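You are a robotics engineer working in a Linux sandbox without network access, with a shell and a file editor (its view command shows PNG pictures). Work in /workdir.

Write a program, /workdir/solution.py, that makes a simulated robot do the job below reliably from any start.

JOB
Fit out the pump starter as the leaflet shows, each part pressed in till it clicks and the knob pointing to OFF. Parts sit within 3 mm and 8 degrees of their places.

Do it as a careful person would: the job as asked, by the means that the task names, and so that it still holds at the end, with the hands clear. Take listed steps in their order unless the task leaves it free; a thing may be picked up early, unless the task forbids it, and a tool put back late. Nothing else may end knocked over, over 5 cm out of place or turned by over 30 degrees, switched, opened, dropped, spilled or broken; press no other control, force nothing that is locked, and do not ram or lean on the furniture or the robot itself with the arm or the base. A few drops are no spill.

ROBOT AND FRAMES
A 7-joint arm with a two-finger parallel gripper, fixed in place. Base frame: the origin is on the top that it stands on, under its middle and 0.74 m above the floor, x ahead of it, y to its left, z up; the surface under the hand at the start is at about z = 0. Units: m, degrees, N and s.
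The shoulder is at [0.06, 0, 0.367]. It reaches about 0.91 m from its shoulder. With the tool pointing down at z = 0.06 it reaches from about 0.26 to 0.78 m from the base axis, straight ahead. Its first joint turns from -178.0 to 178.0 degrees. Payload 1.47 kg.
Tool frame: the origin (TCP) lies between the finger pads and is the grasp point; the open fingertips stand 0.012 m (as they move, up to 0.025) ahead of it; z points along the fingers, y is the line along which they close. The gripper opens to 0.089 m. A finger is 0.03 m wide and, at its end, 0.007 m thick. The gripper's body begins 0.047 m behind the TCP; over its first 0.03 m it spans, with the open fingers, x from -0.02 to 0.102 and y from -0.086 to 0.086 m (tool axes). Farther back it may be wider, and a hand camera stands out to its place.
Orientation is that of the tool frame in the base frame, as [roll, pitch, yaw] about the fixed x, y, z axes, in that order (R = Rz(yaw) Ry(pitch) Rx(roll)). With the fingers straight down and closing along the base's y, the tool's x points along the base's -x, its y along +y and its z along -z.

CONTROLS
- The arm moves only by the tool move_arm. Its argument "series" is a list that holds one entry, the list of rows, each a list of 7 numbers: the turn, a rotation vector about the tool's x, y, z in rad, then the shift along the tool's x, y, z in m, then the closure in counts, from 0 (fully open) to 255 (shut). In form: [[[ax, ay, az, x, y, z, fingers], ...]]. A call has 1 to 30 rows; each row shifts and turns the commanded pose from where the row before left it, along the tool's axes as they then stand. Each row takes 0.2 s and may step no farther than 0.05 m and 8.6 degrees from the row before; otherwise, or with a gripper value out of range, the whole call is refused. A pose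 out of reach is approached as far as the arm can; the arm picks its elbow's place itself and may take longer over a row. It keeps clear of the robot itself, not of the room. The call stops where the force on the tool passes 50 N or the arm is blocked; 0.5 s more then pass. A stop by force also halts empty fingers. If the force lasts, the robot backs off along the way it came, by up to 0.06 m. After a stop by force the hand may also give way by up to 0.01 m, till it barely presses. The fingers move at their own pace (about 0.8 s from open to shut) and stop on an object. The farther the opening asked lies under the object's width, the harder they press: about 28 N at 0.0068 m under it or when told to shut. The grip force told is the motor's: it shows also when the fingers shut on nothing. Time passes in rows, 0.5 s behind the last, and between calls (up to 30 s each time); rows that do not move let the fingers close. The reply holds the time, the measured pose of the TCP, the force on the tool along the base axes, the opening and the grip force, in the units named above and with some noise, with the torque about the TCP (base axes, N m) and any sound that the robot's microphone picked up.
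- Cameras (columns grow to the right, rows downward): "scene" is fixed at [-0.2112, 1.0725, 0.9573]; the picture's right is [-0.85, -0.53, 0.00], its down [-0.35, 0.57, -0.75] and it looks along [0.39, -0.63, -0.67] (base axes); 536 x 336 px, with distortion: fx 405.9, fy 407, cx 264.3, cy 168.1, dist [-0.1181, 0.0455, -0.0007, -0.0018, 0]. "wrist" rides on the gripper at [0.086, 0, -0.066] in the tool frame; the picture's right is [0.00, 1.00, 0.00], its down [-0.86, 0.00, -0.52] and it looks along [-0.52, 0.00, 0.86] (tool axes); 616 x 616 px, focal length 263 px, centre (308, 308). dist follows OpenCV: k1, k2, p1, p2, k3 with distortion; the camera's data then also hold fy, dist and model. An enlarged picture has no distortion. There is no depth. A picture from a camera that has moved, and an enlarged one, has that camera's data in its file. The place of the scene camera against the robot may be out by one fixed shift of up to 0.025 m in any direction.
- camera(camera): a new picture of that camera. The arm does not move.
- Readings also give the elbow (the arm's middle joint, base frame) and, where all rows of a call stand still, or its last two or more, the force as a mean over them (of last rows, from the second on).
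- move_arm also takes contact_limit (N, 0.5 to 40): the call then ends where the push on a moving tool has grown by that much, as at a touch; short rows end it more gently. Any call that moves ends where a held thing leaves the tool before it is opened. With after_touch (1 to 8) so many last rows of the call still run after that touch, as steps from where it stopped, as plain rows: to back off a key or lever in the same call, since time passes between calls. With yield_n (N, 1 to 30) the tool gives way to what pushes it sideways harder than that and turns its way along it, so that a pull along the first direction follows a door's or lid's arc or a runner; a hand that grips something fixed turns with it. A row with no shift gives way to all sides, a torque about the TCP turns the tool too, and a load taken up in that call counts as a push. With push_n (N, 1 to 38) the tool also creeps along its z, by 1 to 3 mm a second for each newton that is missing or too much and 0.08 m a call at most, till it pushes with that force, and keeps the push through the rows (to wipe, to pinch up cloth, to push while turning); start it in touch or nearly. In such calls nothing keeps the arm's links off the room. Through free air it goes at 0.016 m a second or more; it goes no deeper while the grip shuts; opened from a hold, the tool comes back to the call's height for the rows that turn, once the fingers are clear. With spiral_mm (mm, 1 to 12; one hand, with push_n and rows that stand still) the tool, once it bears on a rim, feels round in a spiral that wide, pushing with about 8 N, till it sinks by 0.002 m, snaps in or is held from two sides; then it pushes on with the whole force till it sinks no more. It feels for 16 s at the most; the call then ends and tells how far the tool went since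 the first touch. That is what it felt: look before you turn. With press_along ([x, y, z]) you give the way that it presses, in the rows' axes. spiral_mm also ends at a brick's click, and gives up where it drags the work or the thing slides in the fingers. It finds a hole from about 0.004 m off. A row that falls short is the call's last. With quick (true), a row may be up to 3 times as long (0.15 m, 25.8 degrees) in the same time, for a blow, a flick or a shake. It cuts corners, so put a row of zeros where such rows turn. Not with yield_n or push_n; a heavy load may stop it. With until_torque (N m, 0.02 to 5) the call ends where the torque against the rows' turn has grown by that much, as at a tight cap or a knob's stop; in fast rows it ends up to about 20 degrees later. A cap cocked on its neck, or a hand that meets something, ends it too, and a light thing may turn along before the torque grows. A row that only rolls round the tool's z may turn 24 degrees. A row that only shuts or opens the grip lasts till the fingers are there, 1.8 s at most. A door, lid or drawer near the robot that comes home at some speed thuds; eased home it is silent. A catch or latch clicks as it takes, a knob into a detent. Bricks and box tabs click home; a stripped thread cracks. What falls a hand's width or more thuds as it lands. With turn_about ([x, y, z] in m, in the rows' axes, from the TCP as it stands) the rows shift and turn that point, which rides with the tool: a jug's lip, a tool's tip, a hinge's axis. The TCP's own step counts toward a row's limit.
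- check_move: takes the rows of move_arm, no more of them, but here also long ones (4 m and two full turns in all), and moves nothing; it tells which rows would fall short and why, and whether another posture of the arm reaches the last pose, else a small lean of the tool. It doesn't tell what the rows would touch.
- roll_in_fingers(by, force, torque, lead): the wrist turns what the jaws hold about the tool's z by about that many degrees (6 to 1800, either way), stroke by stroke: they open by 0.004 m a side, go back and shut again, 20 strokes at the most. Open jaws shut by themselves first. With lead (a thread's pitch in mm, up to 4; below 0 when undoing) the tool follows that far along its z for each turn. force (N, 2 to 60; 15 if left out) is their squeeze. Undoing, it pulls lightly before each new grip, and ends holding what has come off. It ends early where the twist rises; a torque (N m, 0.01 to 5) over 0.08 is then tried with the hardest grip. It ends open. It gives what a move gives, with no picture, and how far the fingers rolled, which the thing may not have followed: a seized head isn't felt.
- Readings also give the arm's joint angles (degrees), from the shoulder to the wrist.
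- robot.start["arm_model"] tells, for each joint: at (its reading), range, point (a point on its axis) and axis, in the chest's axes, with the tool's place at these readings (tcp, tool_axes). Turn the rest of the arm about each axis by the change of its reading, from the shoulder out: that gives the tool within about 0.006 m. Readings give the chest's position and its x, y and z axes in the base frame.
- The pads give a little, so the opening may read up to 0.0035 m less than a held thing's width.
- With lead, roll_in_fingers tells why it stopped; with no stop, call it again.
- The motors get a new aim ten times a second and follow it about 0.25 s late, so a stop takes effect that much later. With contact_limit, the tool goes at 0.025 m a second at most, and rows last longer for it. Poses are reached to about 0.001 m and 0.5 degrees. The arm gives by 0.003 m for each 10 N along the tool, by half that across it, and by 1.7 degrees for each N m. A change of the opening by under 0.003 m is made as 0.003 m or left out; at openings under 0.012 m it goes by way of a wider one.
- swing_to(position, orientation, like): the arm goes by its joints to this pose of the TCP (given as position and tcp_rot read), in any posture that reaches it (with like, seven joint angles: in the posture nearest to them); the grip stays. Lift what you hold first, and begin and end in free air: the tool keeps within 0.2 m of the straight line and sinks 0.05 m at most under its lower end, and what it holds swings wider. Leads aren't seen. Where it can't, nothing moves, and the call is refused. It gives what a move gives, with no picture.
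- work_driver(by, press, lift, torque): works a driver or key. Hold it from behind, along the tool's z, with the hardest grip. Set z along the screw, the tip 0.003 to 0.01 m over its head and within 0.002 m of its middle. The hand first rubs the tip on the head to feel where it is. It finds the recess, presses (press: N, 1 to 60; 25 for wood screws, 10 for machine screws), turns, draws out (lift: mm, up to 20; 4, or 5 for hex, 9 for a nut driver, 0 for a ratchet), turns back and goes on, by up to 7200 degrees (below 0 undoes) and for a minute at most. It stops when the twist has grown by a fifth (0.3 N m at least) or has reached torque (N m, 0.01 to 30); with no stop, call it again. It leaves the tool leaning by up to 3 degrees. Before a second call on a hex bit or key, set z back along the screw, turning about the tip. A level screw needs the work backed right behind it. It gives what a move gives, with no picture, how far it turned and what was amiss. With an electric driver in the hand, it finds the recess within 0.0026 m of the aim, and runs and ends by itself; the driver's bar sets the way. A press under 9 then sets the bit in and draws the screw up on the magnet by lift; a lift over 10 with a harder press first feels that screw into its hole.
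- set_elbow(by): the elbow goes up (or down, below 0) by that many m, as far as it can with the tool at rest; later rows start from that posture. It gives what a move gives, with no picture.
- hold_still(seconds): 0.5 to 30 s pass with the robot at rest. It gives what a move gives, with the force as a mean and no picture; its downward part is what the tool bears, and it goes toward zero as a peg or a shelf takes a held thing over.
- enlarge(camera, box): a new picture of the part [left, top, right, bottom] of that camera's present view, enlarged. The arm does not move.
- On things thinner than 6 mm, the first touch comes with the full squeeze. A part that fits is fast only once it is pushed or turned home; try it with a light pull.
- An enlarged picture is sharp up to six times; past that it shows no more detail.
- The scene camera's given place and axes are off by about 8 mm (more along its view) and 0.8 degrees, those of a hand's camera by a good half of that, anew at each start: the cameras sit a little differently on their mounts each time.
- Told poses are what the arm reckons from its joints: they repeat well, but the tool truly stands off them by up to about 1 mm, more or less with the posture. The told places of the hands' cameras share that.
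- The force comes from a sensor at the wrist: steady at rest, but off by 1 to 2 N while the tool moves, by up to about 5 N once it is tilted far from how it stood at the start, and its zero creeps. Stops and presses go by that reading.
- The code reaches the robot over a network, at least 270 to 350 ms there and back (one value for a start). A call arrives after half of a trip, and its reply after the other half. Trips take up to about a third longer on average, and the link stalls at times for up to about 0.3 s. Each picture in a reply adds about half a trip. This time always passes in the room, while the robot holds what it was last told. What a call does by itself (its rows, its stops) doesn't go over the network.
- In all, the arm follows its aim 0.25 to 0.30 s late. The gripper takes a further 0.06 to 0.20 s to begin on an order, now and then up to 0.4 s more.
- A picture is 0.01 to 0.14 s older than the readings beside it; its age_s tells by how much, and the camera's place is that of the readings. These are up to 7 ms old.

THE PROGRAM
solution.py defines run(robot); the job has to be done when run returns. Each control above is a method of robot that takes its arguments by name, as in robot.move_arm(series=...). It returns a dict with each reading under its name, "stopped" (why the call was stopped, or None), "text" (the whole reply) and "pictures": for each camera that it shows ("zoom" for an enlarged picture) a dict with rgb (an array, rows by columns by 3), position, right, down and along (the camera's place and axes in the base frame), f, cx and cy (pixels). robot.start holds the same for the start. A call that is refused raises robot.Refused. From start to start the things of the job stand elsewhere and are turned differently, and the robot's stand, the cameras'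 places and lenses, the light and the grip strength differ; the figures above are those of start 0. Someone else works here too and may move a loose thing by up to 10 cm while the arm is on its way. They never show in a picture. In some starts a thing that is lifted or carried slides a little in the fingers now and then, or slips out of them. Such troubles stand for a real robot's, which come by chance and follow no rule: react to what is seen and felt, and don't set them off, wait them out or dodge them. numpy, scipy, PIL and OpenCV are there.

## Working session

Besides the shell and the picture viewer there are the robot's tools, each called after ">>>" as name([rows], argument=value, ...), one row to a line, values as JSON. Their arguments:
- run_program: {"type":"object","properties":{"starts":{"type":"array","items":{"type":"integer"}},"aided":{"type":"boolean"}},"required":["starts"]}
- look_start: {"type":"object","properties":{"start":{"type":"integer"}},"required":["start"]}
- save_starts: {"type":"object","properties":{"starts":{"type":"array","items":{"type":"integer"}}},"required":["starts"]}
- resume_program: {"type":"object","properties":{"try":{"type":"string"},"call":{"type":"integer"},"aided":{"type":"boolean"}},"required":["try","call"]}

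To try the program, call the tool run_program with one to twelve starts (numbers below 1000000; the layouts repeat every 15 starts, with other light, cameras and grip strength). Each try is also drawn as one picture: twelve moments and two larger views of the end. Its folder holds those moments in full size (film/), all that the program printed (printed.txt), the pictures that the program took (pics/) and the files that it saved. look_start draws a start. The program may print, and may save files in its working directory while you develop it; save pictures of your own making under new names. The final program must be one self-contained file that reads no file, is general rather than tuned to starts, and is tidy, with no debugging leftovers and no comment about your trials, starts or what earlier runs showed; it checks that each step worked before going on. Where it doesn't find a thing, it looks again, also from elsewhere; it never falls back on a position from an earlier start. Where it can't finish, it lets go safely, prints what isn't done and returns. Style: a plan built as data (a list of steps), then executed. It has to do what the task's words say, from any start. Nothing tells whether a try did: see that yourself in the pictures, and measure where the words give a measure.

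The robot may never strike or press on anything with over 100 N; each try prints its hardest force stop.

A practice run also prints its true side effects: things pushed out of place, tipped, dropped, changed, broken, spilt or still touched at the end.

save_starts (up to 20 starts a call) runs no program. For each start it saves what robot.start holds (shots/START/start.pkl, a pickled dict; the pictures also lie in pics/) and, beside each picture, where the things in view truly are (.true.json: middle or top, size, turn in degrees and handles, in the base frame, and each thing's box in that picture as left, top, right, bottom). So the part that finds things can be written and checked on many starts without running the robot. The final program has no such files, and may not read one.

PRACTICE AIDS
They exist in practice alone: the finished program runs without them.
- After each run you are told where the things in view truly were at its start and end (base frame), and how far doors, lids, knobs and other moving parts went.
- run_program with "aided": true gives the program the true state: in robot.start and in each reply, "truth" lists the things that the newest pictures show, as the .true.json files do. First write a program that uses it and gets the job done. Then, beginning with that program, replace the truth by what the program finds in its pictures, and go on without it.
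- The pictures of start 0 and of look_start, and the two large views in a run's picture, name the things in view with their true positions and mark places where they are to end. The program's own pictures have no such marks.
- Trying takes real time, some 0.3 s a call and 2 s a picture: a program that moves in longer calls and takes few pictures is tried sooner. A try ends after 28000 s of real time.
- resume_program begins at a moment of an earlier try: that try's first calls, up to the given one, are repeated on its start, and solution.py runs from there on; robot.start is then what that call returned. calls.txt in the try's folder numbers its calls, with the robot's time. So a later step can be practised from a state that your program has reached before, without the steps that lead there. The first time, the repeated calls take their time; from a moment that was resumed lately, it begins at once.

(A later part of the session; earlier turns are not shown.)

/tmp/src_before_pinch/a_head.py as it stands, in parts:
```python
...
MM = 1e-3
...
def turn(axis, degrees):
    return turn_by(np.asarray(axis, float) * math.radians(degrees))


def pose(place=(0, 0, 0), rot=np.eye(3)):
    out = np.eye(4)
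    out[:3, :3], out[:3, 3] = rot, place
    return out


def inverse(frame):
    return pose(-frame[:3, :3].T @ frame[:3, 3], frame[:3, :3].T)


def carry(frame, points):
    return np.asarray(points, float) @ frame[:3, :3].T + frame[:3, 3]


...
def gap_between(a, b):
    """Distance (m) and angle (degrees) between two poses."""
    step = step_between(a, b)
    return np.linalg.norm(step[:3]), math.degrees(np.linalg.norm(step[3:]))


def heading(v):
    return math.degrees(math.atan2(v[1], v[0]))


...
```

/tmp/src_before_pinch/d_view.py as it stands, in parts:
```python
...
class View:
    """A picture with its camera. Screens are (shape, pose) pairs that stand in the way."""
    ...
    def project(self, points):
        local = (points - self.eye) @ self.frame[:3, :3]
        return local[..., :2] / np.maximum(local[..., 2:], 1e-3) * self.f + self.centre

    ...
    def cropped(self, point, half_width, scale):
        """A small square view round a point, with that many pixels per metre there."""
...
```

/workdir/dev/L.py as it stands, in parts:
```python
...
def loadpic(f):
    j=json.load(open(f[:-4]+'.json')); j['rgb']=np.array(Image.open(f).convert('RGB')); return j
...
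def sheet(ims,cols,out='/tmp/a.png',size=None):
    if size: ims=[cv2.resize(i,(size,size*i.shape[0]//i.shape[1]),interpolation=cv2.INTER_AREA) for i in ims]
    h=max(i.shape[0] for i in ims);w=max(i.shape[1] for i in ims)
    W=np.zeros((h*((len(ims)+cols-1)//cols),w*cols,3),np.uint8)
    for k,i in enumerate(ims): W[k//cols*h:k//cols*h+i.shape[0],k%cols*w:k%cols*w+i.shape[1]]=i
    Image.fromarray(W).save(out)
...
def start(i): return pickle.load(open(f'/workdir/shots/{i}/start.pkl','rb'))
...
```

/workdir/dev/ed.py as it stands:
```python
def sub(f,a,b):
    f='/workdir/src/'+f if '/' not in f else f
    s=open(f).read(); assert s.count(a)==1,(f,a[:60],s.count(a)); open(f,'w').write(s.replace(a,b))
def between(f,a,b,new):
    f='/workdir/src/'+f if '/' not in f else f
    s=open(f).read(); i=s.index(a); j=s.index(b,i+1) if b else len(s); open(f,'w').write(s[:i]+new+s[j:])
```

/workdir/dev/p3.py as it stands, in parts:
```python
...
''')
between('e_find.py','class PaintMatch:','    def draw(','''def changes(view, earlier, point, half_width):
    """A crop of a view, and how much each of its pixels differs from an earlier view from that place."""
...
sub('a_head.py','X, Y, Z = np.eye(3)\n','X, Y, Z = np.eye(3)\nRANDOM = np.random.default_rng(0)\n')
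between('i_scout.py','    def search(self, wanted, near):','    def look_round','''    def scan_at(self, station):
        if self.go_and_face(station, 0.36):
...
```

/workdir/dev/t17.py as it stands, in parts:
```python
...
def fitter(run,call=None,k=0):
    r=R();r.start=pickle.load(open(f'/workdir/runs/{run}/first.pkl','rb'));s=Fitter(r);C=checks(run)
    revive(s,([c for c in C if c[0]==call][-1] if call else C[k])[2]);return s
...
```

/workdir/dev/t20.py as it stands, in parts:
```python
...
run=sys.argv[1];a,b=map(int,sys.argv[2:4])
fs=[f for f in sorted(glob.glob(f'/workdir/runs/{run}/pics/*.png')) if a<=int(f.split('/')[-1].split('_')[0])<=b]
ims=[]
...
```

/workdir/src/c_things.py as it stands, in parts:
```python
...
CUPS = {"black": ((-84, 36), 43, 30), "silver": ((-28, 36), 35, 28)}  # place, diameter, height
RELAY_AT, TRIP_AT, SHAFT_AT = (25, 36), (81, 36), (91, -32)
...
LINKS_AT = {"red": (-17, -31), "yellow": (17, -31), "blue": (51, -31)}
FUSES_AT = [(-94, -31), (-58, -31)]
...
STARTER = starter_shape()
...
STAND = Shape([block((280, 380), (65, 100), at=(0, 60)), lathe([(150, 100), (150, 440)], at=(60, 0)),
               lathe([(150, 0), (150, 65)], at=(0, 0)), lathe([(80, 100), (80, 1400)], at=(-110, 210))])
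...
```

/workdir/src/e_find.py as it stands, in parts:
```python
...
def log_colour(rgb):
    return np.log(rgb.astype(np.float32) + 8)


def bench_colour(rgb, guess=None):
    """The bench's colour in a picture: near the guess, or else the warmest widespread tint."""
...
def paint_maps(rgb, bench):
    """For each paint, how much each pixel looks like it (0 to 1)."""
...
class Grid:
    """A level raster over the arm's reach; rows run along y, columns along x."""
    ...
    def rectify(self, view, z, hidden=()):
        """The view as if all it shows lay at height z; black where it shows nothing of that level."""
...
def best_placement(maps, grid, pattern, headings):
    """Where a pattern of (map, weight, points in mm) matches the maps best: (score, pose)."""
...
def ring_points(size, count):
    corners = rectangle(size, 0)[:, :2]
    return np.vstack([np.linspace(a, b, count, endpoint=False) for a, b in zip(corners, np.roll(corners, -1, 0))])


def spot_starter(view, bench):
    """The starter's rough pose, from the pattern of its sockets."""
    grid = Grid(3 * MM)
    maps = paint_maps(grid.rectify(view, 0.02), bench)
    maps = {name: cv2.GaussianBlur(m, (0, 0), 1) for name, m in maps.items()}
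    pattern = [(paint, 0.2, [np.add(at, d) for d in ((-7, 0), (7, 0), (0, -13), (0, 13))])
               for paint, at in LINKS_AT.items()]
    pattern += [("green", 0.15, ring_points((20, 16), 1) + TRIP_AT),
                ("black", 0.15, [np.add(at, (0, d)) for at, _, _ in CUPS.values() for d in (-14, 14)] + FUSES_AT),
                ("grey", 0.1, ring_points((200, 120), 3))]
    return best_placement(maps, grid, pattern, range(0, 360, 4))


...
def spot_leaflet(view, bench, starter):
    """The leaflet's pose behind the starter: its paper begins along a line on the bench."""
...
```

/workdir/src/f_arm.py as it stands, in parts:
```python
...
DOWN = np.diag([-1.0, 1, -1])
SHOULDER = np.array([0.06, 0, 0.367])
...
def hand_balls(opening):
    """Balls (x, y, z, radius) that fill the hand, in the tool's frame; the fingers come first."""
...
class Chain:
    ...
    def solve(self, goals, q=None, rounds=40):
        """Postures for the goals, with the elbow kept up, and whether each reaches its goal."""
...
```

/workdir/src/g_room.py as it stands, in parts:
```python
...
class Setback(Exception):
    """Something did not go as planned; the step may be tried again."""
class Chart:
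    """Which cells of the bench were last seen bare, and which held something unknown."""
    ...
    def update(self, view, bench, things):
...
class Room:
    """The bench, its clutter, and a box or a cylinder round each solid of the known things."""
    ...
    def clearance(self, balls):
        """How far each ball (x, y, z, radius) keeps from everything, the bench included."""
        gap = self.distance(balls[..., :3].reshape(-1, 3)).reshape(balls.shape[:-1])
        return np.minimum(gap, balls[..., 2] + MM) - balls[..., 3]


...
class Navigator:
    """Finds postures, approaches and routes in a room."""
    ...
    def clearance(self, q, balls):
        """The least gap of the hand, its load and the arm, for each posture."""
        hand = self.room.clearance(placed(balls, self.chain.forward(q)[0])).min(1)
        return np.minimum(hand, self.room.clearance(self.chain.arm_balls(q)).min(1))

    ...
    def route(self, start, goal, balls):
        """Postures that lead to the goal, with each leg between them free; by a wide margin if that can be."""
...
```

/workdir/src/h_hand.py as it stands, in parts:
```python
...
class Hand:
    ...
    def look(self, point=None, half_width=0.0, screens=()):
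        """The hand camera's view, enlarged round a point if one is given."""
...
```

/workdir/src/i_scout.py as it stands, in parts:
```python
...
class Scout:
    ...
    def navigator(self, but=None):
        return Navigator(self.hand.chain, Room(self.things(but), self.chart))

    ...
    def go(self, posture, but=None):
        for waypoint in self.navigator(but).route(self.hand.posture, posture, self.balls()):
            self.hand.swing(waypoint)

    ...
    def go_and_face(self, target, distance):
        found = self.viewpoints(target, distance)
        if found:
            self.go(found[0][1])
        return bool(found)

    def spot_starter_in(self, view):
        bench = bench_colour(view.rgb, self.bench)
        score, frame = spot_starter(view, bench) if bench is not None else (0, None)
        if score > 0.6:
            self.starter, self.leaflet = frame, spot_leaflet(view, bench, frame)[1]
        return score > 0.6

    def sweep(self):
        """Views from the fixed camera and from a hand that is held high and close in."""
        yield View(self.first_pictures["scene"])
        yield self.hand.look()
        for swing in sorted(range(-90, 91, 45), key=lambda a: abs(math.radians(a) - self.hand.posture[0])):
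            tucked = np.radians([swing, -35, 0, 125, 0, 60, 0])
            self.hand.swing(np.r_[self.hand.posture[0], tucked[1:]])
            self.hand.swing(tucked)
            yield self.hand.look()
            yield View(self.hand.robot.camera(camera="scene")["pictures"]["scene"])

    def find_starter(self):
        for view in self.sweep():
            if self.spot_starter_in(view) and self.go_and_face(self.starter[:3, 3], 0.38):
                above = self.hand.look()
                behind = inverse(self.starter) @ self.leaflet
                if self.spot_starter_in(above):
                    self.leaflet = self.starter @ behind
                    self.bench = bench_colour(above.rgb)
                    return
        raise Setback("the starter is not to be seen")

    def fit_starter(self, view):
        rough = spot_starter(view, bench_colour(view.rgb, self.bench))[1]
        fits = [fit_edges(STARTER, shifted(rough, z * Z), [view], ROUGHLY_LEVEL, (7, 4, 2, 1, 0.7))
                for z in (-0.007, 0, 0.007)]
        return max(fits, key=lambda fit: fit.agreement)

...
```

```bash
cd /workdir/runs/033_start93; cat trace.txt | cut -c1-250 | head -20; head -30 calls.txt | tr '\n' ';'; ls pics | grep png | head -20 | tr '\n' ' '; cd ../../dev; python3 an.py 033 | cut -c1-190
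```

```text
   REFUSED swing_to it found no way there; nothing moved
   #36 t60 swing_to stopped: the force on the tool passed its limit at 90 N (the readings are from after the stop); the commanded pose is now the measured one F [0.0, 0.1, 0.2]
  SETBACK #36 find the starter the arm stopped on its way (the force on the tool passed its limit at 90 N (the readings are from after the stop); the commanded pose is now the measured one)
  SETBACK #83 find the starter the starter is not to be seen
  SETBACK #126 find the starter the starter is not to be seen
END undone ['find the starter', 'calibrate the hand camera', 'find the leaflet and the wall', 'survey the bench', 'fit the start capacitor', 'fit the run capacitor', 'fit the relay', 'fit the overload trip', 'fit the first fuse', 'fit the second fuse
1 2.6 s swing_to;2 4.5 s swing_to;3 6.3 s swing_to;4 6.7 s camera;5 7.3 s camera;6 9.4 s swing_to;7 10.6 s swing_to;8 10.9 s camera;9 11.7 s camera;10 14.3 s swing_to;11 14.7 s camera;12 16.8 s swing_to;13 18.9 s swing_to;14 19.2 s camera;15 19.9 s camera;16 23.6 s swing_to;17 23.9 s camera;18 25.9 s swing_to;19 28.7 s swing_to;20 29.0 s camera;21 29.7 s camera;22 33.2 s swing_to;23 33.6 s camera;24 36.3 s swing_to;25 38.9 s swing_to;26 40.7 s swing_to;27 41.2 s camera;28 41.9 s camera;29 47.7 s move_arm;30 50.2 s swing_to;000_scene.png 000_wrist.png 005_wrist.png 006_wrist.png 009_wrist.png 010_scene.png 012_wrist.png 016_wrist.png 017_scene.png 019_wrist.png 023_wrist.png 024_scene.png 026_wrist.png 031_wrist.png 032_scene.png 038_wrist.png 049_wrist.png 050_wrist.png 055_wrist.png 056_scene.png ##### 033_start90
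   start cap | hold #109 a0.93 s0.64 a0 0.47 w36.0 [-0.30 -0.13 27.15 0.13 0.48 0.00]
   relay | 8.6:4 7.8:7 7.6:5 7.5:8 -> none
   yellow li | #628 t923 move_arm stopped in row 10: FORCE F [0.4, 0.5, 0.3]
   yellow li | SETBACK #630 fit the yellow link plug the fingers met something
   cover | starter #896 a0.50 s0.46 [-0.25 0.07 -0.01 0.01 0.00 -0.01]
   knob | 9.8:5 9.8:11 -> none
   knob | 9.9:6 9.4:8 -> none
   knob | #968 t1474 move_arm the tool went since the first touch: [-0.001, 0.0, -0.0081] / stopped in row 5: it sank and bears again, or is held from two sides; the commanded pose
   knob | 0.9:21 0.6:23 0.4:23 -1.1:23 -> none
   knob | END undone [] calls 1035 t 1565.0
##### 033_start91
   cover | starter #772 a0.43 s0.49 [0.05 0.32 0.02 -0.00 0.00 -0.01]
   knob | 0.6:18 0.5:20 0.4:22 -0.2:23 -> none
   knob | END undone [] calls 921 t 1399.8
##### 033_start92
   relay | #254 t392 move_arm stopped in row 2: LEFT TOOL F [0.2, 0.2, -0.5]
   relay | SETBACK #254 fit the relay it has slipped out of the fingers
   relay | LOSE relay #258 [0.53 0.38 0.06]
   cover | #807 t1262 swing_to stopped: LEFT TOOL F [0.4, 4.4, -0.6]
   cover | SETBACK #807 fit the cover the arm stopped on its way (LEFT TOOL)
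   cover | LOSE cover #811 [ 0.41 -0.05  0.16]
   cover | TILTED #829 a0.90 s1.00 up [-0.08 -0.    1.  ] at [ 0.38 -0.1   0.01] near [ 0.41 -0.05  0.05] 7s
   cover | starter #846 a0.60 s0.48 [0.02 -0.22 0.01 0.01 -0.01 0.05]
   knob | END undone [] calls 946 t 1487.6
##### 033_start93
    | REFUSED swing_to it found no way there; nothing moved
    | #36 t60 swing_to stopped: the force on the tool passed its limit at 90 N (the readings are from after the stop); the commanded pose is now the measured one F [0.0, 0.1, 0
    | SETBACK #36 find the starter the arm stopped on its way (the force on the tool passed its limit at 90 N (the readings are from after the stop); the commanded pose is now 
    | SETBACK #83 find the starter the starter is not to be seen
    | SETBACK #126 find the starter the starter is not to be seen
    | END undone ['find the starter', 'calibrate the hand camera', 'find the leaflet and the wall', 'survey the bench', 'fit the start capacitor', 'fit the run capacitor', 'fit
##### 033_start94
   overload  | #313 t466 swing_to heard: thud / stopped: LEFT TOOL F [-0.3, -0.3, 0.6]
   overload  | SETBACK #313 fit the overload trip the arm stopped on its way (LEFT TOOL)
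   overload  | LOSE overload trip #317 [0.26 0.19 0.16]
   blue link | LOSE blue link plug #520 [0.23 0.12 0.01]
   blue link | #552 t833 swing_to stopped: LEFT TOOL F [1.0, 0.9, 1.6]
   blue link | SETBACK #552 fit the blue link plug the arm stopped on its way (LEFT TOOL)
   blue link | LOSE blue link plug #556 [ 0.35 -0.02  0.07]
   cover | starter #819 a0.58 s0.37 [-0.27 0.05 0.04 -0.00 0.00 -0.01]
   knob | 9.5:2 9.4:7 -> none
   knob | 0.6:21 0.6:22 0.1:23 -0.4:23 -> none
   knob | END undone [] calls 970 t 1459.9
##### 033_start95
   knob | 0.9:21 0.6:22 0.5:23 -0.6:23 -> none
   knob | END undone [] calls 877 t 1315.5
##### 033_start96
   start cap | hold #118 a0.98 s0.75 a0 0.44 w35.5 [-0.41 0.08 14.25 -0.05 -0.87 0.00]
   relay | #267 t400 swing_to stopped: LEFT TOOL F [0.8, 2.9, -1.3]
   relay | SETBACK #267 fit the relay the arm stopped on its way (LEFT TOOL)
   relay | LOSE relay #271 [ 0.58 -0.31  0.1 ]
   relay | #288 t433 move_arm stopped in row 3: FORCE F [0.1, 1.0, 0.8]
   overload  | LOSE overload trip #347 [ 0.49 -0.06  0.01]
   overload  | confirm #347 a0.00 s1.00 [0.00 0.00 0.00 0.00 0.00 0.00]
   overload  | SETBACK #347 fit the overload trip it is not where it was
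   first fus | 9.1:0 9.0:7 8.9:6 8.9:8 -> none
   first fus | 9.2:1 9.1:8 -> none
   first fus | #465 t693 move_arm the tool went since the first touch: [0.0004, 0.0011, -0.0047] F [-3.3, -2.0, 9.1]
   first fus | 0.8:42(5) 0.8:42 0.8:44 0.8:45 -> none
   second fu | 1.5:36 1.5:38 1.5:43 1.5:45 -> none
   blue link | #651 t955 move_arm stopped in row 4: LEFT TOOL F [0.3, 0.0, -0.2]
   blue link | SETBACK #652 fit the blue link plug it does not find its socket
   blue link | LOSE blue link plug #656 [ 0.32 -0.24  0.07]
   blue link | CHANGE #674 [ 63.66 -28.26  23.7 ]
   blue link | TUMBLED #674 a0.76 s0.90 share0.95 up [ 0.95 -0.23  0.2 ] at [ 0.31 -0.24  0.02] 1s
   red link  | #868 t1290 swing_to heard: thud / stopped: LEFT TOOL F [0.2, 1.5, -1.9]
   red link  | SETBACK #868 fit the red link plug the arm stopped on its way (LEFT TOOL)
   red link  | LOSE red link plug #872 [ 0.55 -0.23  0.12]
   cover | confirm #958 a0.71 s0.76 [1.45 0.01 -0.81 -0.40 -0.27 0.16]
   cover | 11.2:8 -> none
   cover | inspect #980 a0.50 s0.68 [0.48 -0.26 9.27 -0.84 -0.13 0.80]
   cover | 10.6:5 10.2:8 -> none
   cover | #994 t1478 move_arm the tool went since the first touch: [0.0012, -0.0016, -0.0055] / stopped in row 5: it sank and bears again, or is held from two sides; the commanded 
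   knob | 8.9:2 8.6:8 -> none
   knob | 8.7:2 8.7:9 -> none
   knob | #1061 t1577 move_arm the tool went since the first touch: [-0.0001, 0.001, -0.0083] / stopped in row 5: it sank and bears again, or is held from two sides; the commanded 
   knob | 0.1:18 -0.0:21 -0.1:22 -1.0:22 -> none
   knob | 1.5:23 1.3:25 1.3:24 0.6:27 -> none
   knob | 8.6:2 8.5:9 -> none
   knob | 8.4:2 8.3:9 -> none
   knob | #1143 t1687 move_arm the tool went since the first touch: [0.0002, 0.0011, -0.0079] / stopped in row 5: it sank and bears again, or is held from two sides; the commanded 
   knob | -0.1:20 -0.3:22 -0.7:23 -1.1:22 -> none
   knob | END undone [] calls 1207 t 1772.8
##### 033_start97
   blue link | 10.2:0 9.7:6 9.8:9 -> none
   knob | 0.8:20 0.7:21 0.7:21 0.0:23 -> none
   knob | END undone [] calls 978 t 1527.9
```

View /workdir/runs/033_start93/film.png

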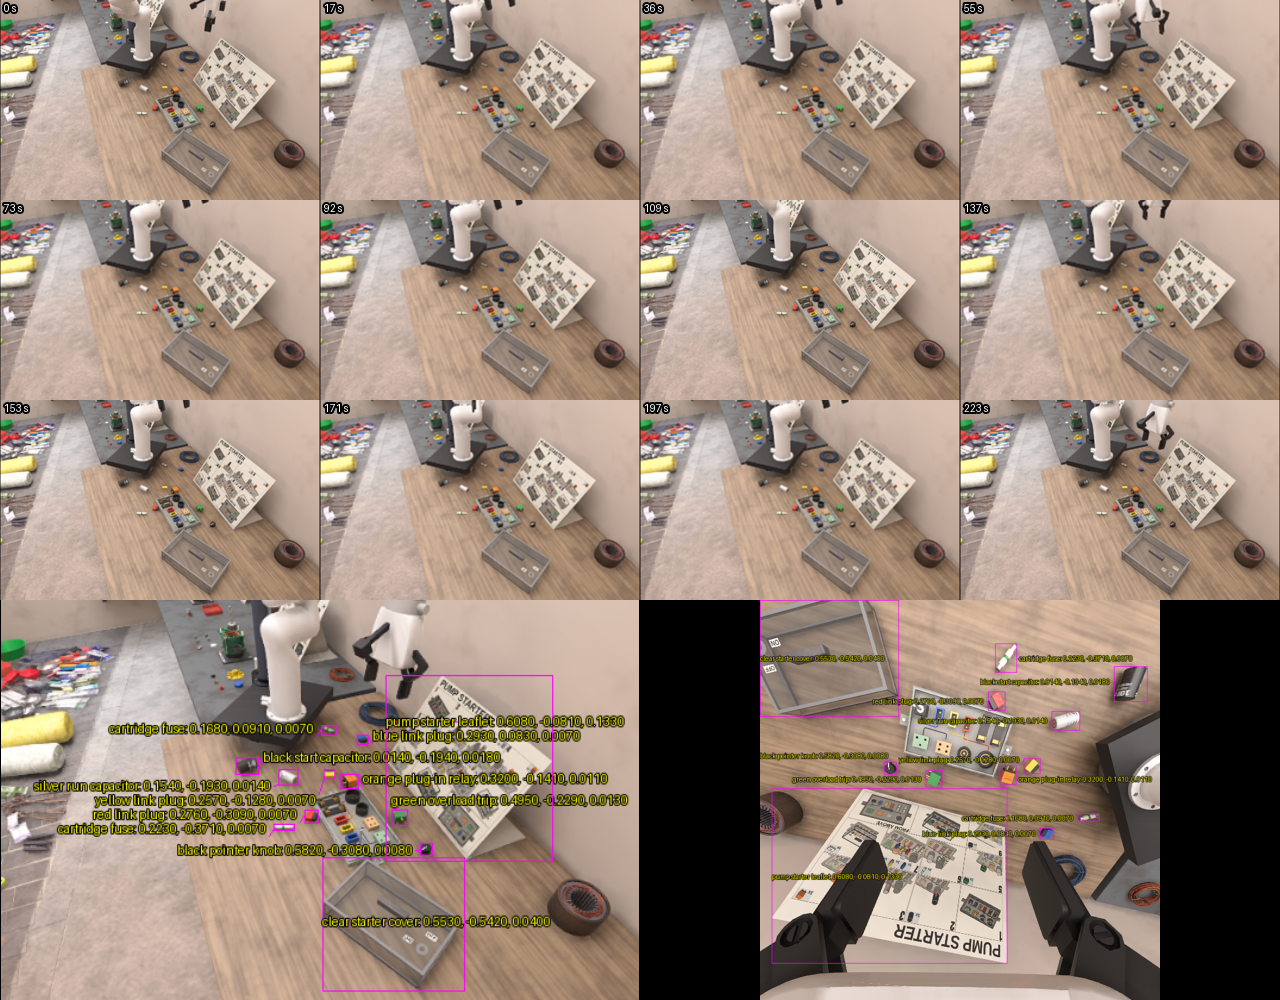

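```bash
cd /workdir/dev; cat > /tmp/y.py <<'E'
from t17 import *
run='033_start93';ims=[]
for f in sorted(glob.glob(f'/workdir/runs/{run}/pics/*.png'))[:19]:
    v=View(loadpic(f));b=bench_colour(v.rgb);sc,fr=spot_starter(v,b)
    print(f.split('/')[-1],'bench',np.exp(b)-8,'score %.2f'%sc,fr[:2,3],'%.0f'%heading(fr[:3,0]),'eye',v.eye)
    if 'wrist' in f and len(ims)<12:
        img=v.rgb.copy();cv2.putText(img,f.split('/')[-1][:3]+' %.2f'%sc,(3,30),0,1,(255,0,255),2);ims.append(img)
sheet(ims,4,size=400)
E
OMP_NUM_THREADS=1 PYTHONPATH=.:$PYTHONPATH python3 /tmp/y.py
```

```text
000_scene.png bench [224. 185. 150.] score 0.81 [ 0.38 -0.29] -44 eye [ 0.58 -1.02  0.8 ]
000_wrist.png bench [159. 134. 113.] score 0.83 [ 0.38 -0.29] -44 eye [ 0.36 -0.02  0.44]
005_wrist.png bench [171. 144. 120.] score 0.56 [ 0.39 -0.29] -44 eye [ 0.38 -0.29  0.38]
006_wrist.png bench [168. 141. 118.] score 0.56 [ 0.39 -0.29] -44 eye [ 0.38 -0.29  0.38]
009_wrist.png bench [165. 138. 115.] score 0.49 [ 0.39 -0.29] -44 eye [ 0.38 -0.32  0.64]
010_scene.png bench [224. 184. 150.] score 0.81 [ 0.38 -0.29] -44 eye [ 0.58 -1.02  0.8 ]
012_wrist.png bench [176. 150. 128.] score 0.58 [ 0.39 -0.29] -44 eye [ 0.38 -0.29  0.38]
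016_wrist.png bench [171. 144. 119.] score 0.87 [ 0.39 -0.29] -44 eye [ 0.06 -0.45  0.64]
017_scene.png bench [225. 186. 152.] score 0.81 [ 0.38 -0.29] -44 eye [ 0.58 -1.02  0.8 ]
019_wrist.png bench [161. 135. 113.] score 0.57 [ 0.39 -0.29] -44 eye [ 0.38 -0.29  0.38]
023_wrist.png bench [161. 137. 116.] score 0.58 [ 0.39 -0.29] -44 eye [ 0.51 -0.    0.64]
024_scene.png bench [226. 187. 152.] score 0.81 [ 0.38 -0.29] -44 eye [ 0.58 -1.02  0.8 ]
026_wrist.png bench [179. 153. 130.] score 0.57 [ 0.39 -0.29] -44 eye [ 0.38 -0.29  0.38]
031_wrist.png bench [92. 76. 65.] score 0.32 [ 0.38 -0.34] -12 eye [0.38 0.32 0.64]
032_scene.png bench [226. 187. 152.] score 0.81 [ 0.38 -0.29] -44 eye [ 0.58 -1.02  0.8 ]
038_wrist.png bench [165. 139. 115.] score 0.55 [ 0.39 -0.29] -48 eye [ 0.38 -0.29  0.38]
049_wrist.png bench [174. 146. 121.] score 0.53 [ 0.39 -0.29] -44 eye [ 0.38 -0.29  0.38]
050_wrist.png bench [171. 144. 119.] score 0.51 [ 0.39 -0.29] -44 eye [ 0.38 -0.29  0.38]
055_wrist.png bench [165. 139. 115.] score 0.46 [ 0.39 -0.29] -44 eye [ 0.38 -0.32  0.64]
```

View /tmp/a.png

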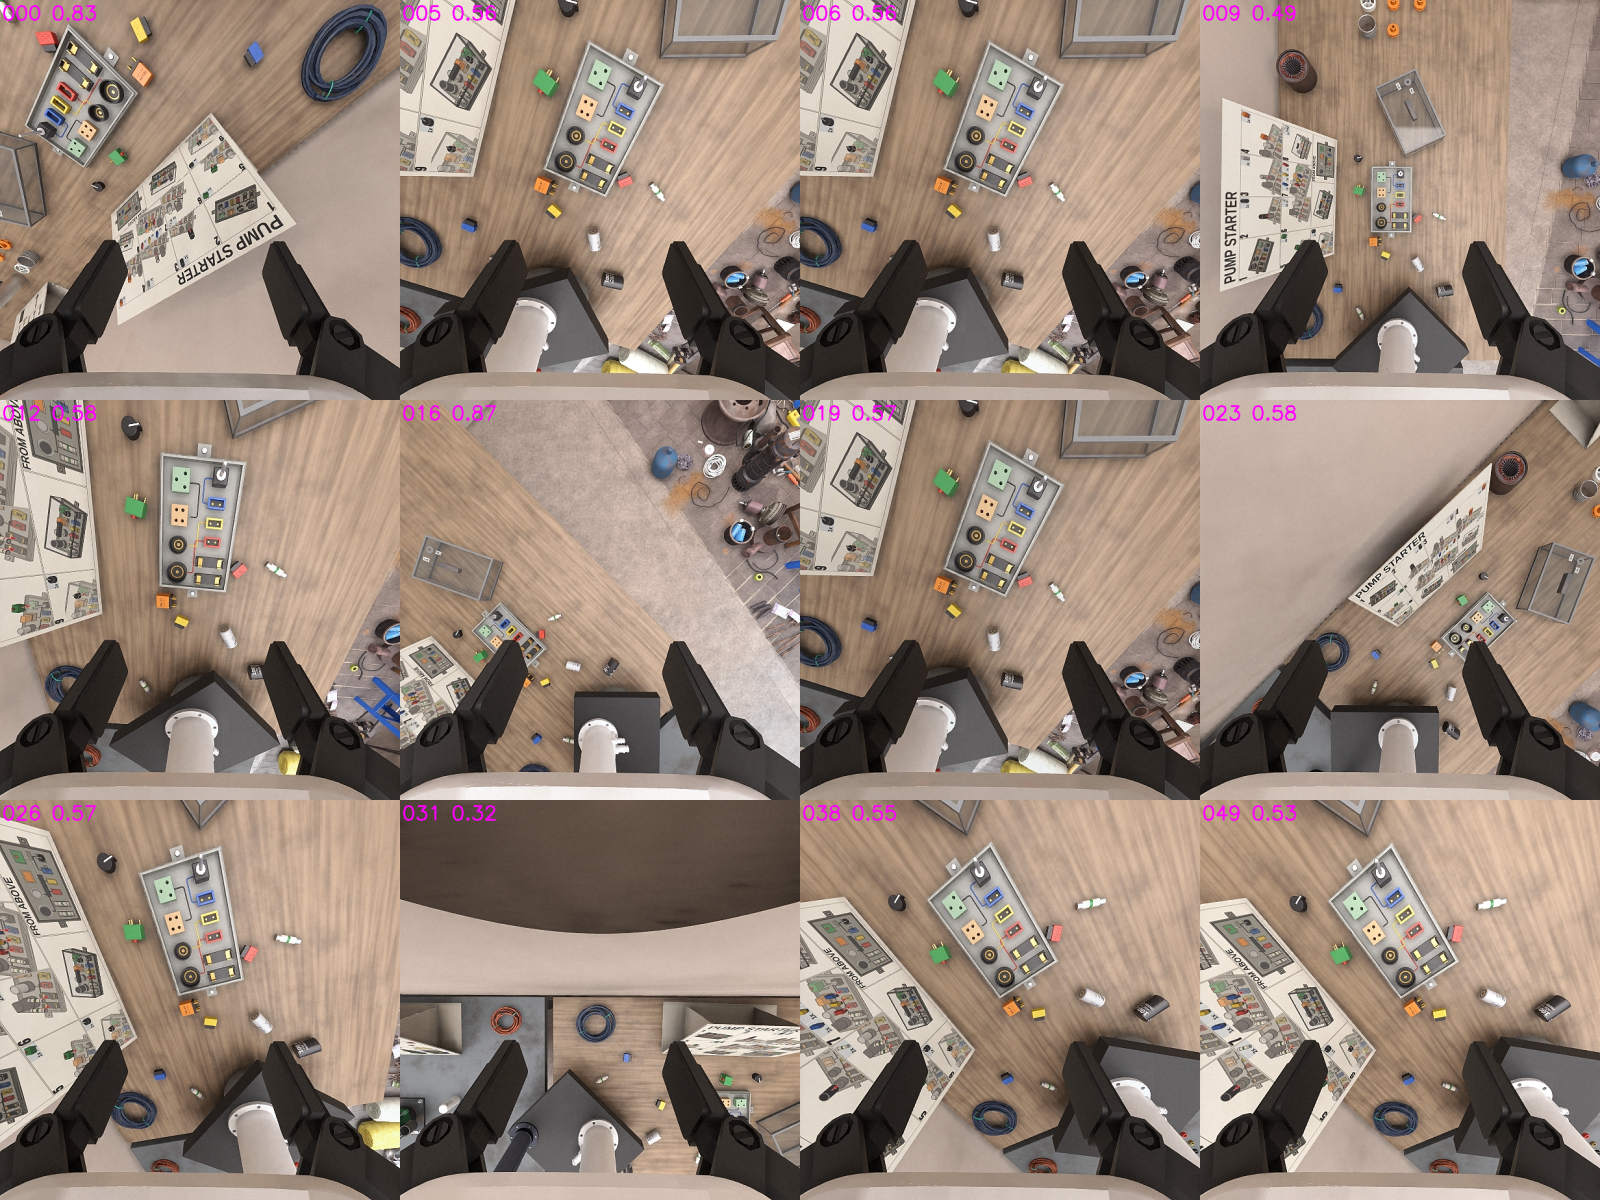

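>>> save_starts(starts=[1003,1018,1033,1048,1063,1078,1093,1108,1123,1138,1009,1024,1039,1054,1069,1014,1029,1044,1059,1074])

```text
shots/1003: start.pkl, pics/000_scene.true.json, pics/000_wrist.true.json
shots/1018: start.pkl, pics/000_scene.true.json, pics/000_wrist.true.json
shots/1033: start.pkl, pics/000_scene.true.json, pics/000_wrist.true.json
shots/1048: start.pkl, pics/000_scene.true.json, pics/000_wrist.true.json
shots/1063: start.pkl, pics/000_scene.true.json, pics/000_wrist.true.json
shots/1078: start.pkl, pics/000_scene.true.json, pics/000_wrist.true.json
shots/1093: start.pkl, pics/000_scene.true.json, pics/000_wrist.true.json
shots/1108: start.pkl, pics/000_scene.true.json, pics/000_wrist.true.json
shots/1123: start.pkl, pics/000_scene.true.json, pics/000_wrist.true.json
shots/1138: start.pkl, pics/000_scene.true.json, pics/000_wrist.true.json
shots/1009: start.pkl, pics/000_scene.true.json, pics/000_wrist.true.json
shots/1024: start.pkl, pics/000_scene.true.json, pics/000_wrist.true.json
shots/1039: start.pkl, pics/000_scene.true.json, pics/000_wrist.true.json
shots/1054: start.pkl, pics/000_scene.true.json, pics/000_wrist.true.json
shots/1069: start.pkl, pics/000_scene.true.json, pics/000_wrist.true.json
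shots/1014: start.pkl, pics/000_scene.true.json, pics/000_wrist.true.json
shots/1029: start.pkl, pics/000_scene.true.json, pics/000_wrist.true.json
shots/1044: start.pkl, pics/000_scene.true.json, pics/000_wrist.true.json
shots/1059: start.pkl, pics/000_scene.true.json, pics/000_wrist.true.json
shots/1074: start.pkl, pics/000_scene.true.json, pics/000_wrist.true.json
```

>>> save_starts(starts=[1008,1023,1038,1053,1068,1083,1098,1113,1005,1006,1007,1010,1011,1012,1013,1015,1016,1017,1019,1020])

```text
shots/1008: start.pkl, pics/000_scene.true.json, pics/000_wrist.true.json
shots/1023: start.pkl, pics/000_scene.true.json, pics/000_wrist.true.json
shots/1038: start.pkl, pics/000_scene.true.json, pics/000_wrist.true.json
shots/1053: start.pkl, pics/000_scene.true.json, pics/000_wrist.true.json
shots/1068: start.pkl, pics/000_scene.true.json, pics/000_wrist.true.json
shots/1083: start.pkl, pics/000_scene.true.json, pics/000_wrist.true.json
shots/1098: start.pkl, pics/000_scene.true.json, pics/000_wrist.true.json
shots/1113: start.pkl, pics/000_scene.true.json, pics/000_wrist.true.json
shots/1005: start.pkl, pics/000_scene.true.json, pics/000_wrist.true.json
shots/1006: start.pkl, pics/000_scene.true.json, pics/000_wrist.true.json
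shots/1007: start.pkl, pics/000_scene.true.json, pics/000_wrist.true.json
shots/1010: start.pkl, pics/000_scene.true.json, pics/000_wrist.true.json
shots/1011: start.pkl, pics/000_scene.true.json, pics/000_wrist.true.json
shots/1012: start.pkl, pics/000_scene.true.json, pics/000_wrist.true.json
shots/1013: start.pkl, pics/000_scene.true.json, pics/000_wrist.true.json
shots/1015: start.pkl, pics/000_scene.true.json, pics/000_wrist.true.json
shots/1016: start.pkl, pics/000_scene.true.json, pics/000_wrist.true.json
shots/1017: start.pkl, pics/000_scene.true.json, pics/000_wrist.true.json
shots/1019: start.pkl, pics/000_scene.true.json, pics/000_wrist.true.json
shots/1020: start.pkl, pics/000_scene.true.json, pics/000_wrist.true.json
```

```bash
cd /workdir/dev; cat > /tmp/y.py <<'E'
from t17 import *
run='033_start93'
v=View(loadpic(f'/workdir/runs/{run}/pics/005_wrist.png'));b=bench_colour(v.rgb)
crop=v.cropped(np.array([.36,-.27,.02]),.27,1000).rgb
m=paint_maps(crop,b)
ims=[crop]+[np.dstack([m[a],m[c],m[d]]).__mul__(255).astype(np.uint8) for a,c,d in (('red','green','blue'),('yellow','orange','black'),('white','bench','grey'))]
sheet(ims,2,size=640)
sc,fr=spot_starter(v,b)
for name,at in [*[(p,np.add(a,(7,0))) for p,a in LINKS_AT.items()],('green',np.add(TRIP_AT,(0,-2))),('black',(-84,50)),('black',(-94,-31)),('grey',(0,-60))]:
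    u,w=v.project(carry(fr,np.r_[at,20]*MM)).round().astype(int);l=log_colour(v.rgb[w,u])-b
    print(name,v.rgb[w,u],'rg %.2f gb %.2f br %.2f'%(l[0]-l[1],l[1]-l[2],l.mean()))
E
OMP_NUM_THREADS=1 PYTHONPATH=.:$PYTHONPATH python3 /tmp/y.py
```

```text
red [246 134 125] rg 0.42 gb -0.11 br 0.11
yellow [255 253 155] rg -0.16 gb 0.30 br 0.39
blue [151 177 251] rg -0.31 gb -0.51 br 0.26
green [196 220 191] rg -0.27 gb -0.04 br 0.33
black [60 43 21] rg 0.12 gb 0.39 br -1.18
black [117 112 114] rg -0.12 gb -0.19 br -0.21
grey [175 172 168] rg -0.15 gb -0.15 br 0.17
```

View /tmp/a.png

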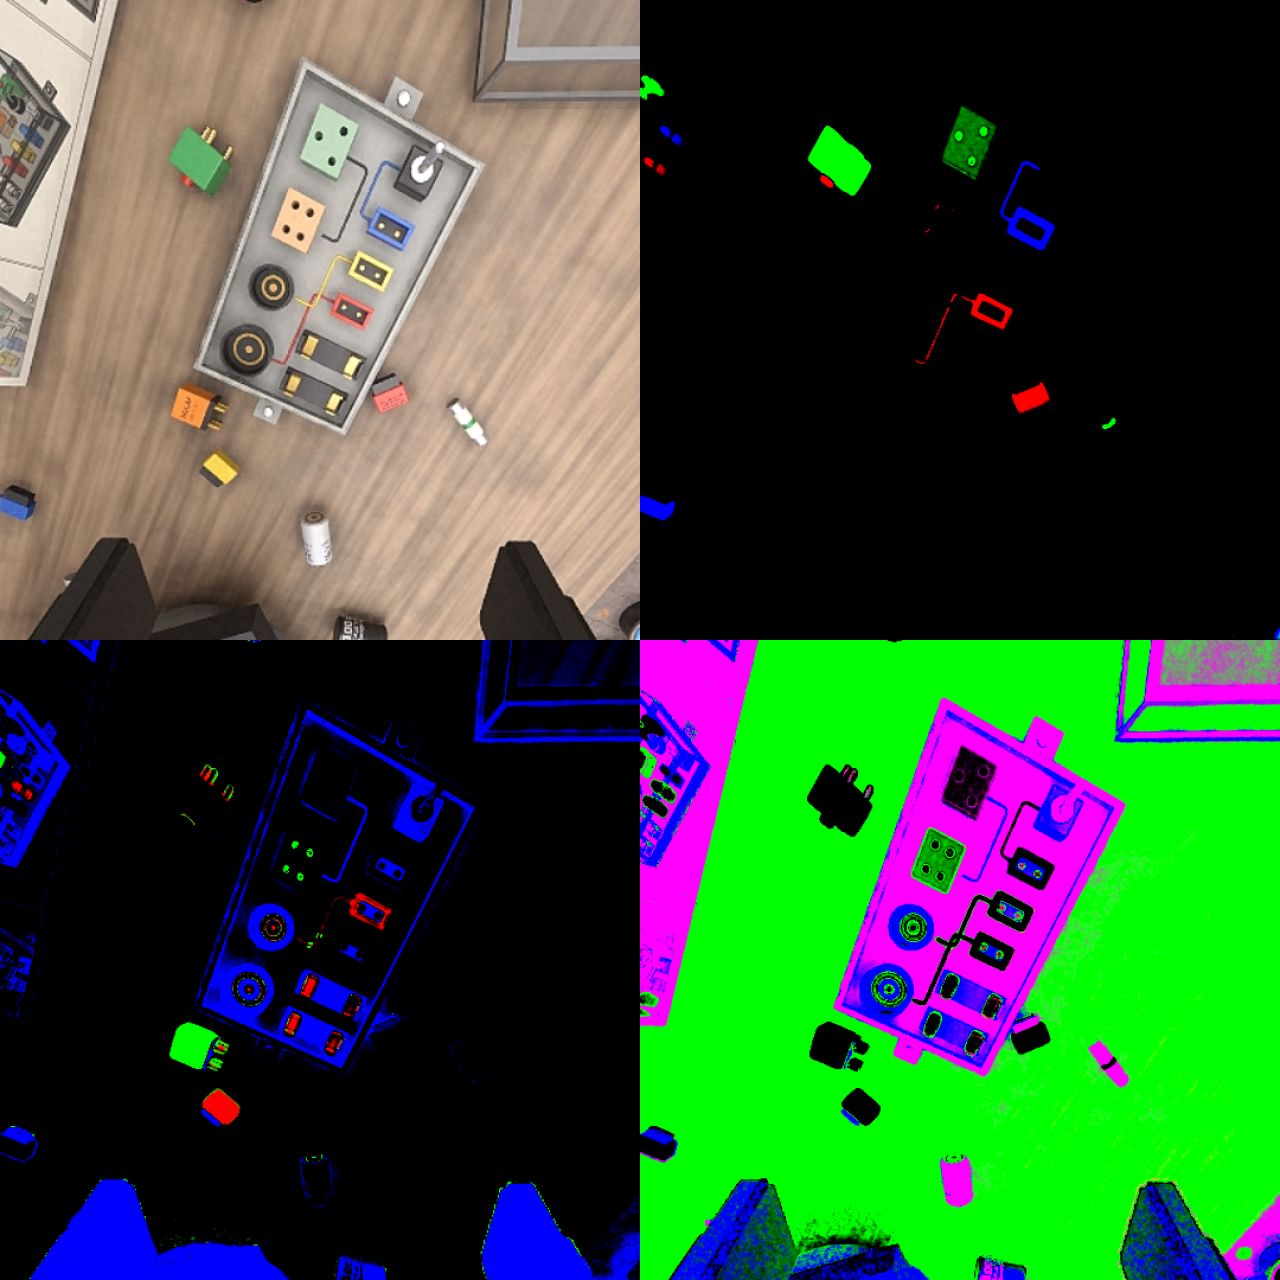

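```bash
cd /workdir/dev; cat > /tmp/y.py <<'E'
from t17 import *
seen={10: '021_start25', 5: '021_start35', 6: '021_start36', 0: '021_start45', 4: '021_start49', 7: '021_start52', 1: '024_start1', 3: '024_start3', 8: '024_start8', 2: '028_start62', 9: '028_start69', 11: '030_start71', 12: '030_start72', 13: '030_start73', 14: '030_start74'}
TRUE={n:fitter(r).starter for n,r in seen.items()}
def variant(view,bench,grow,hide=()):
    grid = Grid(3 * MM)
    maps = paint_maps(grid.rectify(view, 0.02,hide), bench)
    maps = {name: cv2.GaussianBlur(cv2.dilate(m,np.ones((3,3))) if grow and name in LINKS_AT else m, (0, 0), 1) for name, m in maps.items()}
    pattern = [(paint, 0.2, [np.add(at, d) for d in ((-7, 0), (7, 0), (0, -13), (0, 13))]) for paint, at in LINKS_AT.items()]
    pattern += [("green", 0.15, ring_points((20, 16), 1) + TRIP_AT),
                ("black", 0.15, [np.add(at, (0, d)) for at, _, _ in CUPS.values() for d in (-14, 14)] + FUSES_AT),
                ("grey", 0.1, ring_points((200, 120), 3))]
    return best_placement(maps, grid, pattern, range(0, 360, 4))
items=[]
for d in sorted(glob.glob('/workdir/shots/1???')):
    n=int(d.split('/')[-1]);st=start(n)
    items+=[(n,c,st['pictures'][c]) for c in ('scene','wrist')]
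for d in sorted(glob.glob('/workdir/runs/03[03]*')+glob.glob('/workdir/runs/028*')):
    n=int(d.split('start')[1]);f=sorted(glob.glob(d+'/pics/*_wrist.png'))[1];items.append((n,'above',loadpic(f)))
out=[]
for n,c,p in items:
    v=View(p);b=bench_colour(v.rgb);row=[n,c]
    for grow in (0,1):
        sc,fr=variant(v,b,grow);far,ang=gap_between(fr,TRUE[n%15]);row+=[sc,far<.05 and ang<10]
    row.append(variant(v,b,1,[(STARTER,TRUE[n%15])])[0]);out.append(row)
for c in ('scene','wrist','above'):
    R=[r for r in out if r[1]==c]
    for k in (2,4): print(c,k,'true',np.sort([r[k] for r in R if r[k+1]])[:9],'false',np.sort([r[k] for r in R if not r[k+1]])[-6:])
    print(c,'starter hidden',np.sort([r[6] for r in R])[-6:])
print([(r[0],r[1],round(r[4],2)) for r in out if r[4]<.7 and r[5]])
E
OMP_NUM_THREADS=1 PYTHONPATH=.:$PYTHONPATH timeout 570 python3 /tmp/y.py
```

```text
scene 2 true [0.82 0.82 0.83 0.85 0.86 0.86 0.87 0.87 0.88] false [0.86]
scene 4 true [0.89 0.89 0.89 0.9  0.9  0.9  0.91 0.91 0.91] false [0.91]
scene starter hidden [0.43 0.43 0.44 0.44 0.48 0.51]
wrist 2 true [0.31 0.45 0.53 0.61 0.63 0.66 0.67 0.68 0.69] false []
wrist 4 true [0.36 0.56 0.6  0.73 0.79 0.79 0.81 0.82 0.83] false []
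wrist starter hidden [0.45 0.49 0.5  0.54 0.54 0.61]
above 2 true [0.56 0.57 0.59 0.6  0.61 0.62 0.62 0.63 0.63] false []
above 4 true [0.81 0.81 0.82 0.82 0.83 0.85 0.85 0.85 0.85] false []
above starter hidden [0.49 0.5  0.51 0.54 0.55 0.58]
[(1023, 'wrist', 0.36), (1093, 'wrist', 0.6), (1123, 'wrist', 0.56)]
```

```bash
cd /workdir/dev; cat > /tmp/x.py <<'E'
from ed import *
sub('e_find.py','''    maps = {name: cv2.GaussianBlur(m, (0, 0), 1) for name, m in maps.items()}
    pattern = [(paint''','''    maps.update({rim: cv2.dilate(maps[rim], np.ones((3, 3))) for rim in LINKS_AT})
    maps = {name: cv2.GaussianBlur(m, (0, 0), 1) for name, m in maps.items()}
    pattern = [(paint''')
between('i_scout.py','    def spot_starter_in','    def fit_starter','''    def spot_starter_in(self, view):
        bench = bench_colour(view.rgb, self.bench)
        score, frame = spot_starter(view, bench) if bench is not None else (0, None)
        if score > 0.68:
            self.starter, self.leaflet = frame, spot_leaflet(view, bench, frame)[1]
        return score > 0.68

    def sweep(self):
        """Views from the fixed camera, and from a hand that is held high and close in and looks outward."""
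        yield View(self.first_pictures["scene"])
        yield self.hand.look()
        for swing in sorted(range(-90, 91, 45), key=lambda a: abs(math.radians(a) - self.hand.posture[0])):
            tool = pose(SHOULDER + turn(Z, swing) @ [0.23, 0, 0.03], turn(Z, swing + 20) @ DOWN)
            self.go(self.hand.chain.solve([tool])[0][0])
            yield self.hand.look()
            yield View(self.hand.robot.camera(camera="scene")["pictures"]["scene"])

    def find_starter(self):
        """Spot it from afar, and make sure of it from above."""
        for view in self.sweep():
            if self.spot_starter_in(view) and self.go_and_face(self.starter[:3, 3], 0.38):
                above = self.hand.look()
                behind = inverse(self.starter) @ self.leaflet
                if self.spot_starter_in(above):
                    self.leaflet = self.starter @ behind
                    self.bench = bench_colour(above.rgb)
                    return
        raise Setback("the starter is not to be seen")

''')
E
PYTHONPATH=.:$PYTHONPATH python3 /tmp/x.py; cat > /tmp/y.py <<'E'
from t17 import *
seen={10: '021_start25', 5: '021_start35', 6: '021_start36', 0: '021_start45', 4: '021_start49', 7: '021_start52', 1: '024_start1', 3: '024_start3', 8: '024_start8', 2: '028_start62', 9: '028_start69', 11: '030_start71', 12: '030_start72', 13: '030_start73', 14: '030_start74'}
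F={n:fitter(r) for n,r in seen.items()}
s=F[3];print(np.degrees(s.hand.chain.low),np.degrees(s.hand.chain.high))
tools=[pose(SHOULDER + turn(Z, a) @ [0.23, 0, 0.03], turn(Z, a + 20) @ DOWN) for a in range(-90,91,45)]
q,ok=s.hand.chain.solve(tools);print(np.degrees(q).round(),ok)
for n in sorted(F):
    s=F[n];blind=Navigator(s.hand.chain,Room([(STAND,np.eye(4))],Chart()));real=s.navigator();b=hand_balls(.088)
    here=np.radians(s.hand.robot.start['joint angles']);worst=[]
    for k in sorted(range(5),key=lambda k:abs(math.radians(-90+45*k)-here[0])):
        R=blind.route(here,q[k],b);worst.append(min(real.clearance(np.linspace(a,c,30),b).min() for a,c in zip([here,*R],R)));here=q[k]
    print(n,np.array(worst)*1e3,end=' | ')
print()
for d in sorted(glob.glob('/workdir/shots/1???')):
    n=int(d.split('/')[-1]);v=View(start(n)['pictures']['scene']);b=bench_colour(v.rgb);sc,fr=spot_starter(v,b);far,ang=gap_between(fr,F[n%15].starter)
    ls,lf=spot_leaflet(v,b,fr);lfar,lang=gap_between(lf,F[n%15].leaflet)
    if far>.035 or lfar>.05 or lang>8: print(n,'%.2f starter off %.0f mm %.0f deg; leaflet %.2f off'%(sc,far*1e3,ang,ls),(inverse(F[n%15].leaflet)@lf)[:2,3],'%.0f deg'%lang)
E
OMP_NUM_THREADS=1 PYTHONPATH=.:$PYTHONPATH timeout 570 python3 /tmp/y.py
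```

```text
[-171.  -60.  -70.   12. -171.  -91. -171.] [171. 114.  70. 177. 171. 174. 171.]
[[-90. -51.  -0. 145.  -0.  86. 160.]
 [-45. -51.   0. 145.  -0.  86. 160.]
 [ -0. -51.   0. 145.  -0.  86. 160.]
 [ 45. -51.   0. 145.  -0.  86. 160.]
 [ 90. -51.  -0. 145.  -0.  86. 160.]] [ True  True  True  True  True]
0 [ 59.51  59.51  46.64 -34.4  -34.4 ] | 1 [ 46.46  46.46  59.59 -34.76 -34.76] | 2 [ 59.45  46.38  46.38 -34.6  -34.6 ] | 3 [ 55.86 -34.49 -34.49  59.42  46.51] | 4 [ 59.39  46.37  46.37 -34.5  -34.5 ] | 5 [ 46.39  46.39  59.52 -34.49 -34.49] | 6 [-34.53 -34.53  55.82  59.6   46.71] | 7 [ 59.38  46.3   46.3  -34.49 -34.49] | 8 [ 56.01 -34.63 -34.63  59.38  46.94] | 9 [ 55.96 -34.59 -34.59  59.28  46.22] | 10 [ 46.64  46.64  59.72 -34.54 -34.54] | 11 [ 46.42  46.42  59.26 -34.35 -34.35] | 12 [ 59.45  46.24  46.24 -34.6  -34.6 ] | 13 [-34.6  -34.6   55.97  59.39  47.22] | 14 [-34.69 -34.69  55.91  59.33  46.71] | 
1015 0.93 starter off 25 mm 2 deg; leaflet 0.89 off [0.04 0.03] 1 deg
1017 0.94 starter off 20 mm 3 deg; leaflet 0.93 off [0.06 0.01] 1 deg
1019 0.93 starter off 29 mm 1 deg; leaflet 0.91 off [0.05 0.  ] 0 deg
1059 0.91 starter off 63 mm 1 deg; leaflet 0.89 off [-0.09  0.02] 0 deg
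1063 0.93 starter off 45 mm 0 deg; leaflet 0.93 off [0.07 0.01] 0 deg
1098 0.92 starter off 31 mm 1 deg; leaflet 0.92 off [-0.06  0.01] 1 deg
```

```bash
cd /workdir/dev; cat > /tmp/y.py <<'E'
from t17 import *
seen={10: '021_start25', 5: '021_start35', 6: '021_start36', 0: '021_start45', 4: '021_start49', 7: '021_start52', 1: '024_start1', 3: '024_start3', 8: '024_start8', 2: '028_start62', 9: '028_start69', 11: '030_start71', 12: '030_start72', 13: '030_start73', 14: '030_start74'}
F={n:fitter(r) for n,r in seen.items()}
for r,z in ((.26,-.03),(.28,-.03),(.28,0),(.3,-.03),(.3,0),(.32,-.03)):
  s=F[3]
  tools=[pose(SHOULDER + turn(Z, a) @ [r, 0, z], turn(Z, a + 20) @ DOWN) for a in range(-90,91,45)]
  q,ok=s.hand.chain.solve(tools);W=[]
  for n in sorted(F):
    s=F[n];real=s.navigator();b=hand_balls(.088)
    here=np.radians(s.hand.robot.start['joint angles']);worst=[]
    for k in sorted(range(5),key=lambda k:abs(math.radians(-90+45*k)-here[0])):
        worst.append(real.clearance(np.linspace(here,q[k],30),b).min());here=q[k]
    W.append(min(worst))
  print(r,z,np.degrees(q[0]).round(),ok.all(),(np.array(W)*1e3).round())
E
OMP_NUM_THREADS=1 PYTHONPATH=.:$PYTHONPATH timeout 570 python3 /tmp/y.py
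```

```text
0.26 -0.03 [-90. -44.   0. 152.  -0.  72. 160.] True [-10. -11. -11. -10. -10. -10. -11. -10. -11. -11. -10. -10. -11. -11. -11.]
0.28 -0.03 [-90. -39.   0. 149.  -0.  70. 160.] True [11. 11. 11. 11. 11. 11. 11. 11. 11. 11. 11. 11. 11. 11. 11.]
0.28 0 [-90. -40.   0. 144.  -0.  75. 160.] True [9. 8. 8. 8. 8. 8. 8. 8. 8. 8. 8. 9. 8. 8. 8.]
0.3 -0.03 [-90. -35.   0. 146.  -0.  68. 160.] True [33. 32. 32. 28. 32. 32. 32. 32. 32. 32. 32. 33. 32. 32. 32.]
0.3 0 [-90. -35.   0. 142.  -0.  74. 160.] True [29. 29. 29. 28. 29. 29. 29. 29. 29. 29. 29. 29. 29. 29. 29.]
0.32 -0.03 [-90. -30.   0. 143.  -0.  67. 160.] True [54. 54. 44.  8. 54. 54. 54. 54. 54. 54. 54. 54. 54. 54. 54.]
```

```bash
cd /workdir/dev; sed -i 's/\[0.23, 0, 0.03\]/[0.3, 0, -0.03]/' ../src/i_scout.py; grep -n "0.3, 0, -0.03" ../src/i_scout.py
```

```text
75:            tool = pose(SHOULDER + turn(Z, swing) @ [0.3, 0, -0.03], turn(Z, swing + 20) @ DOWN)
```

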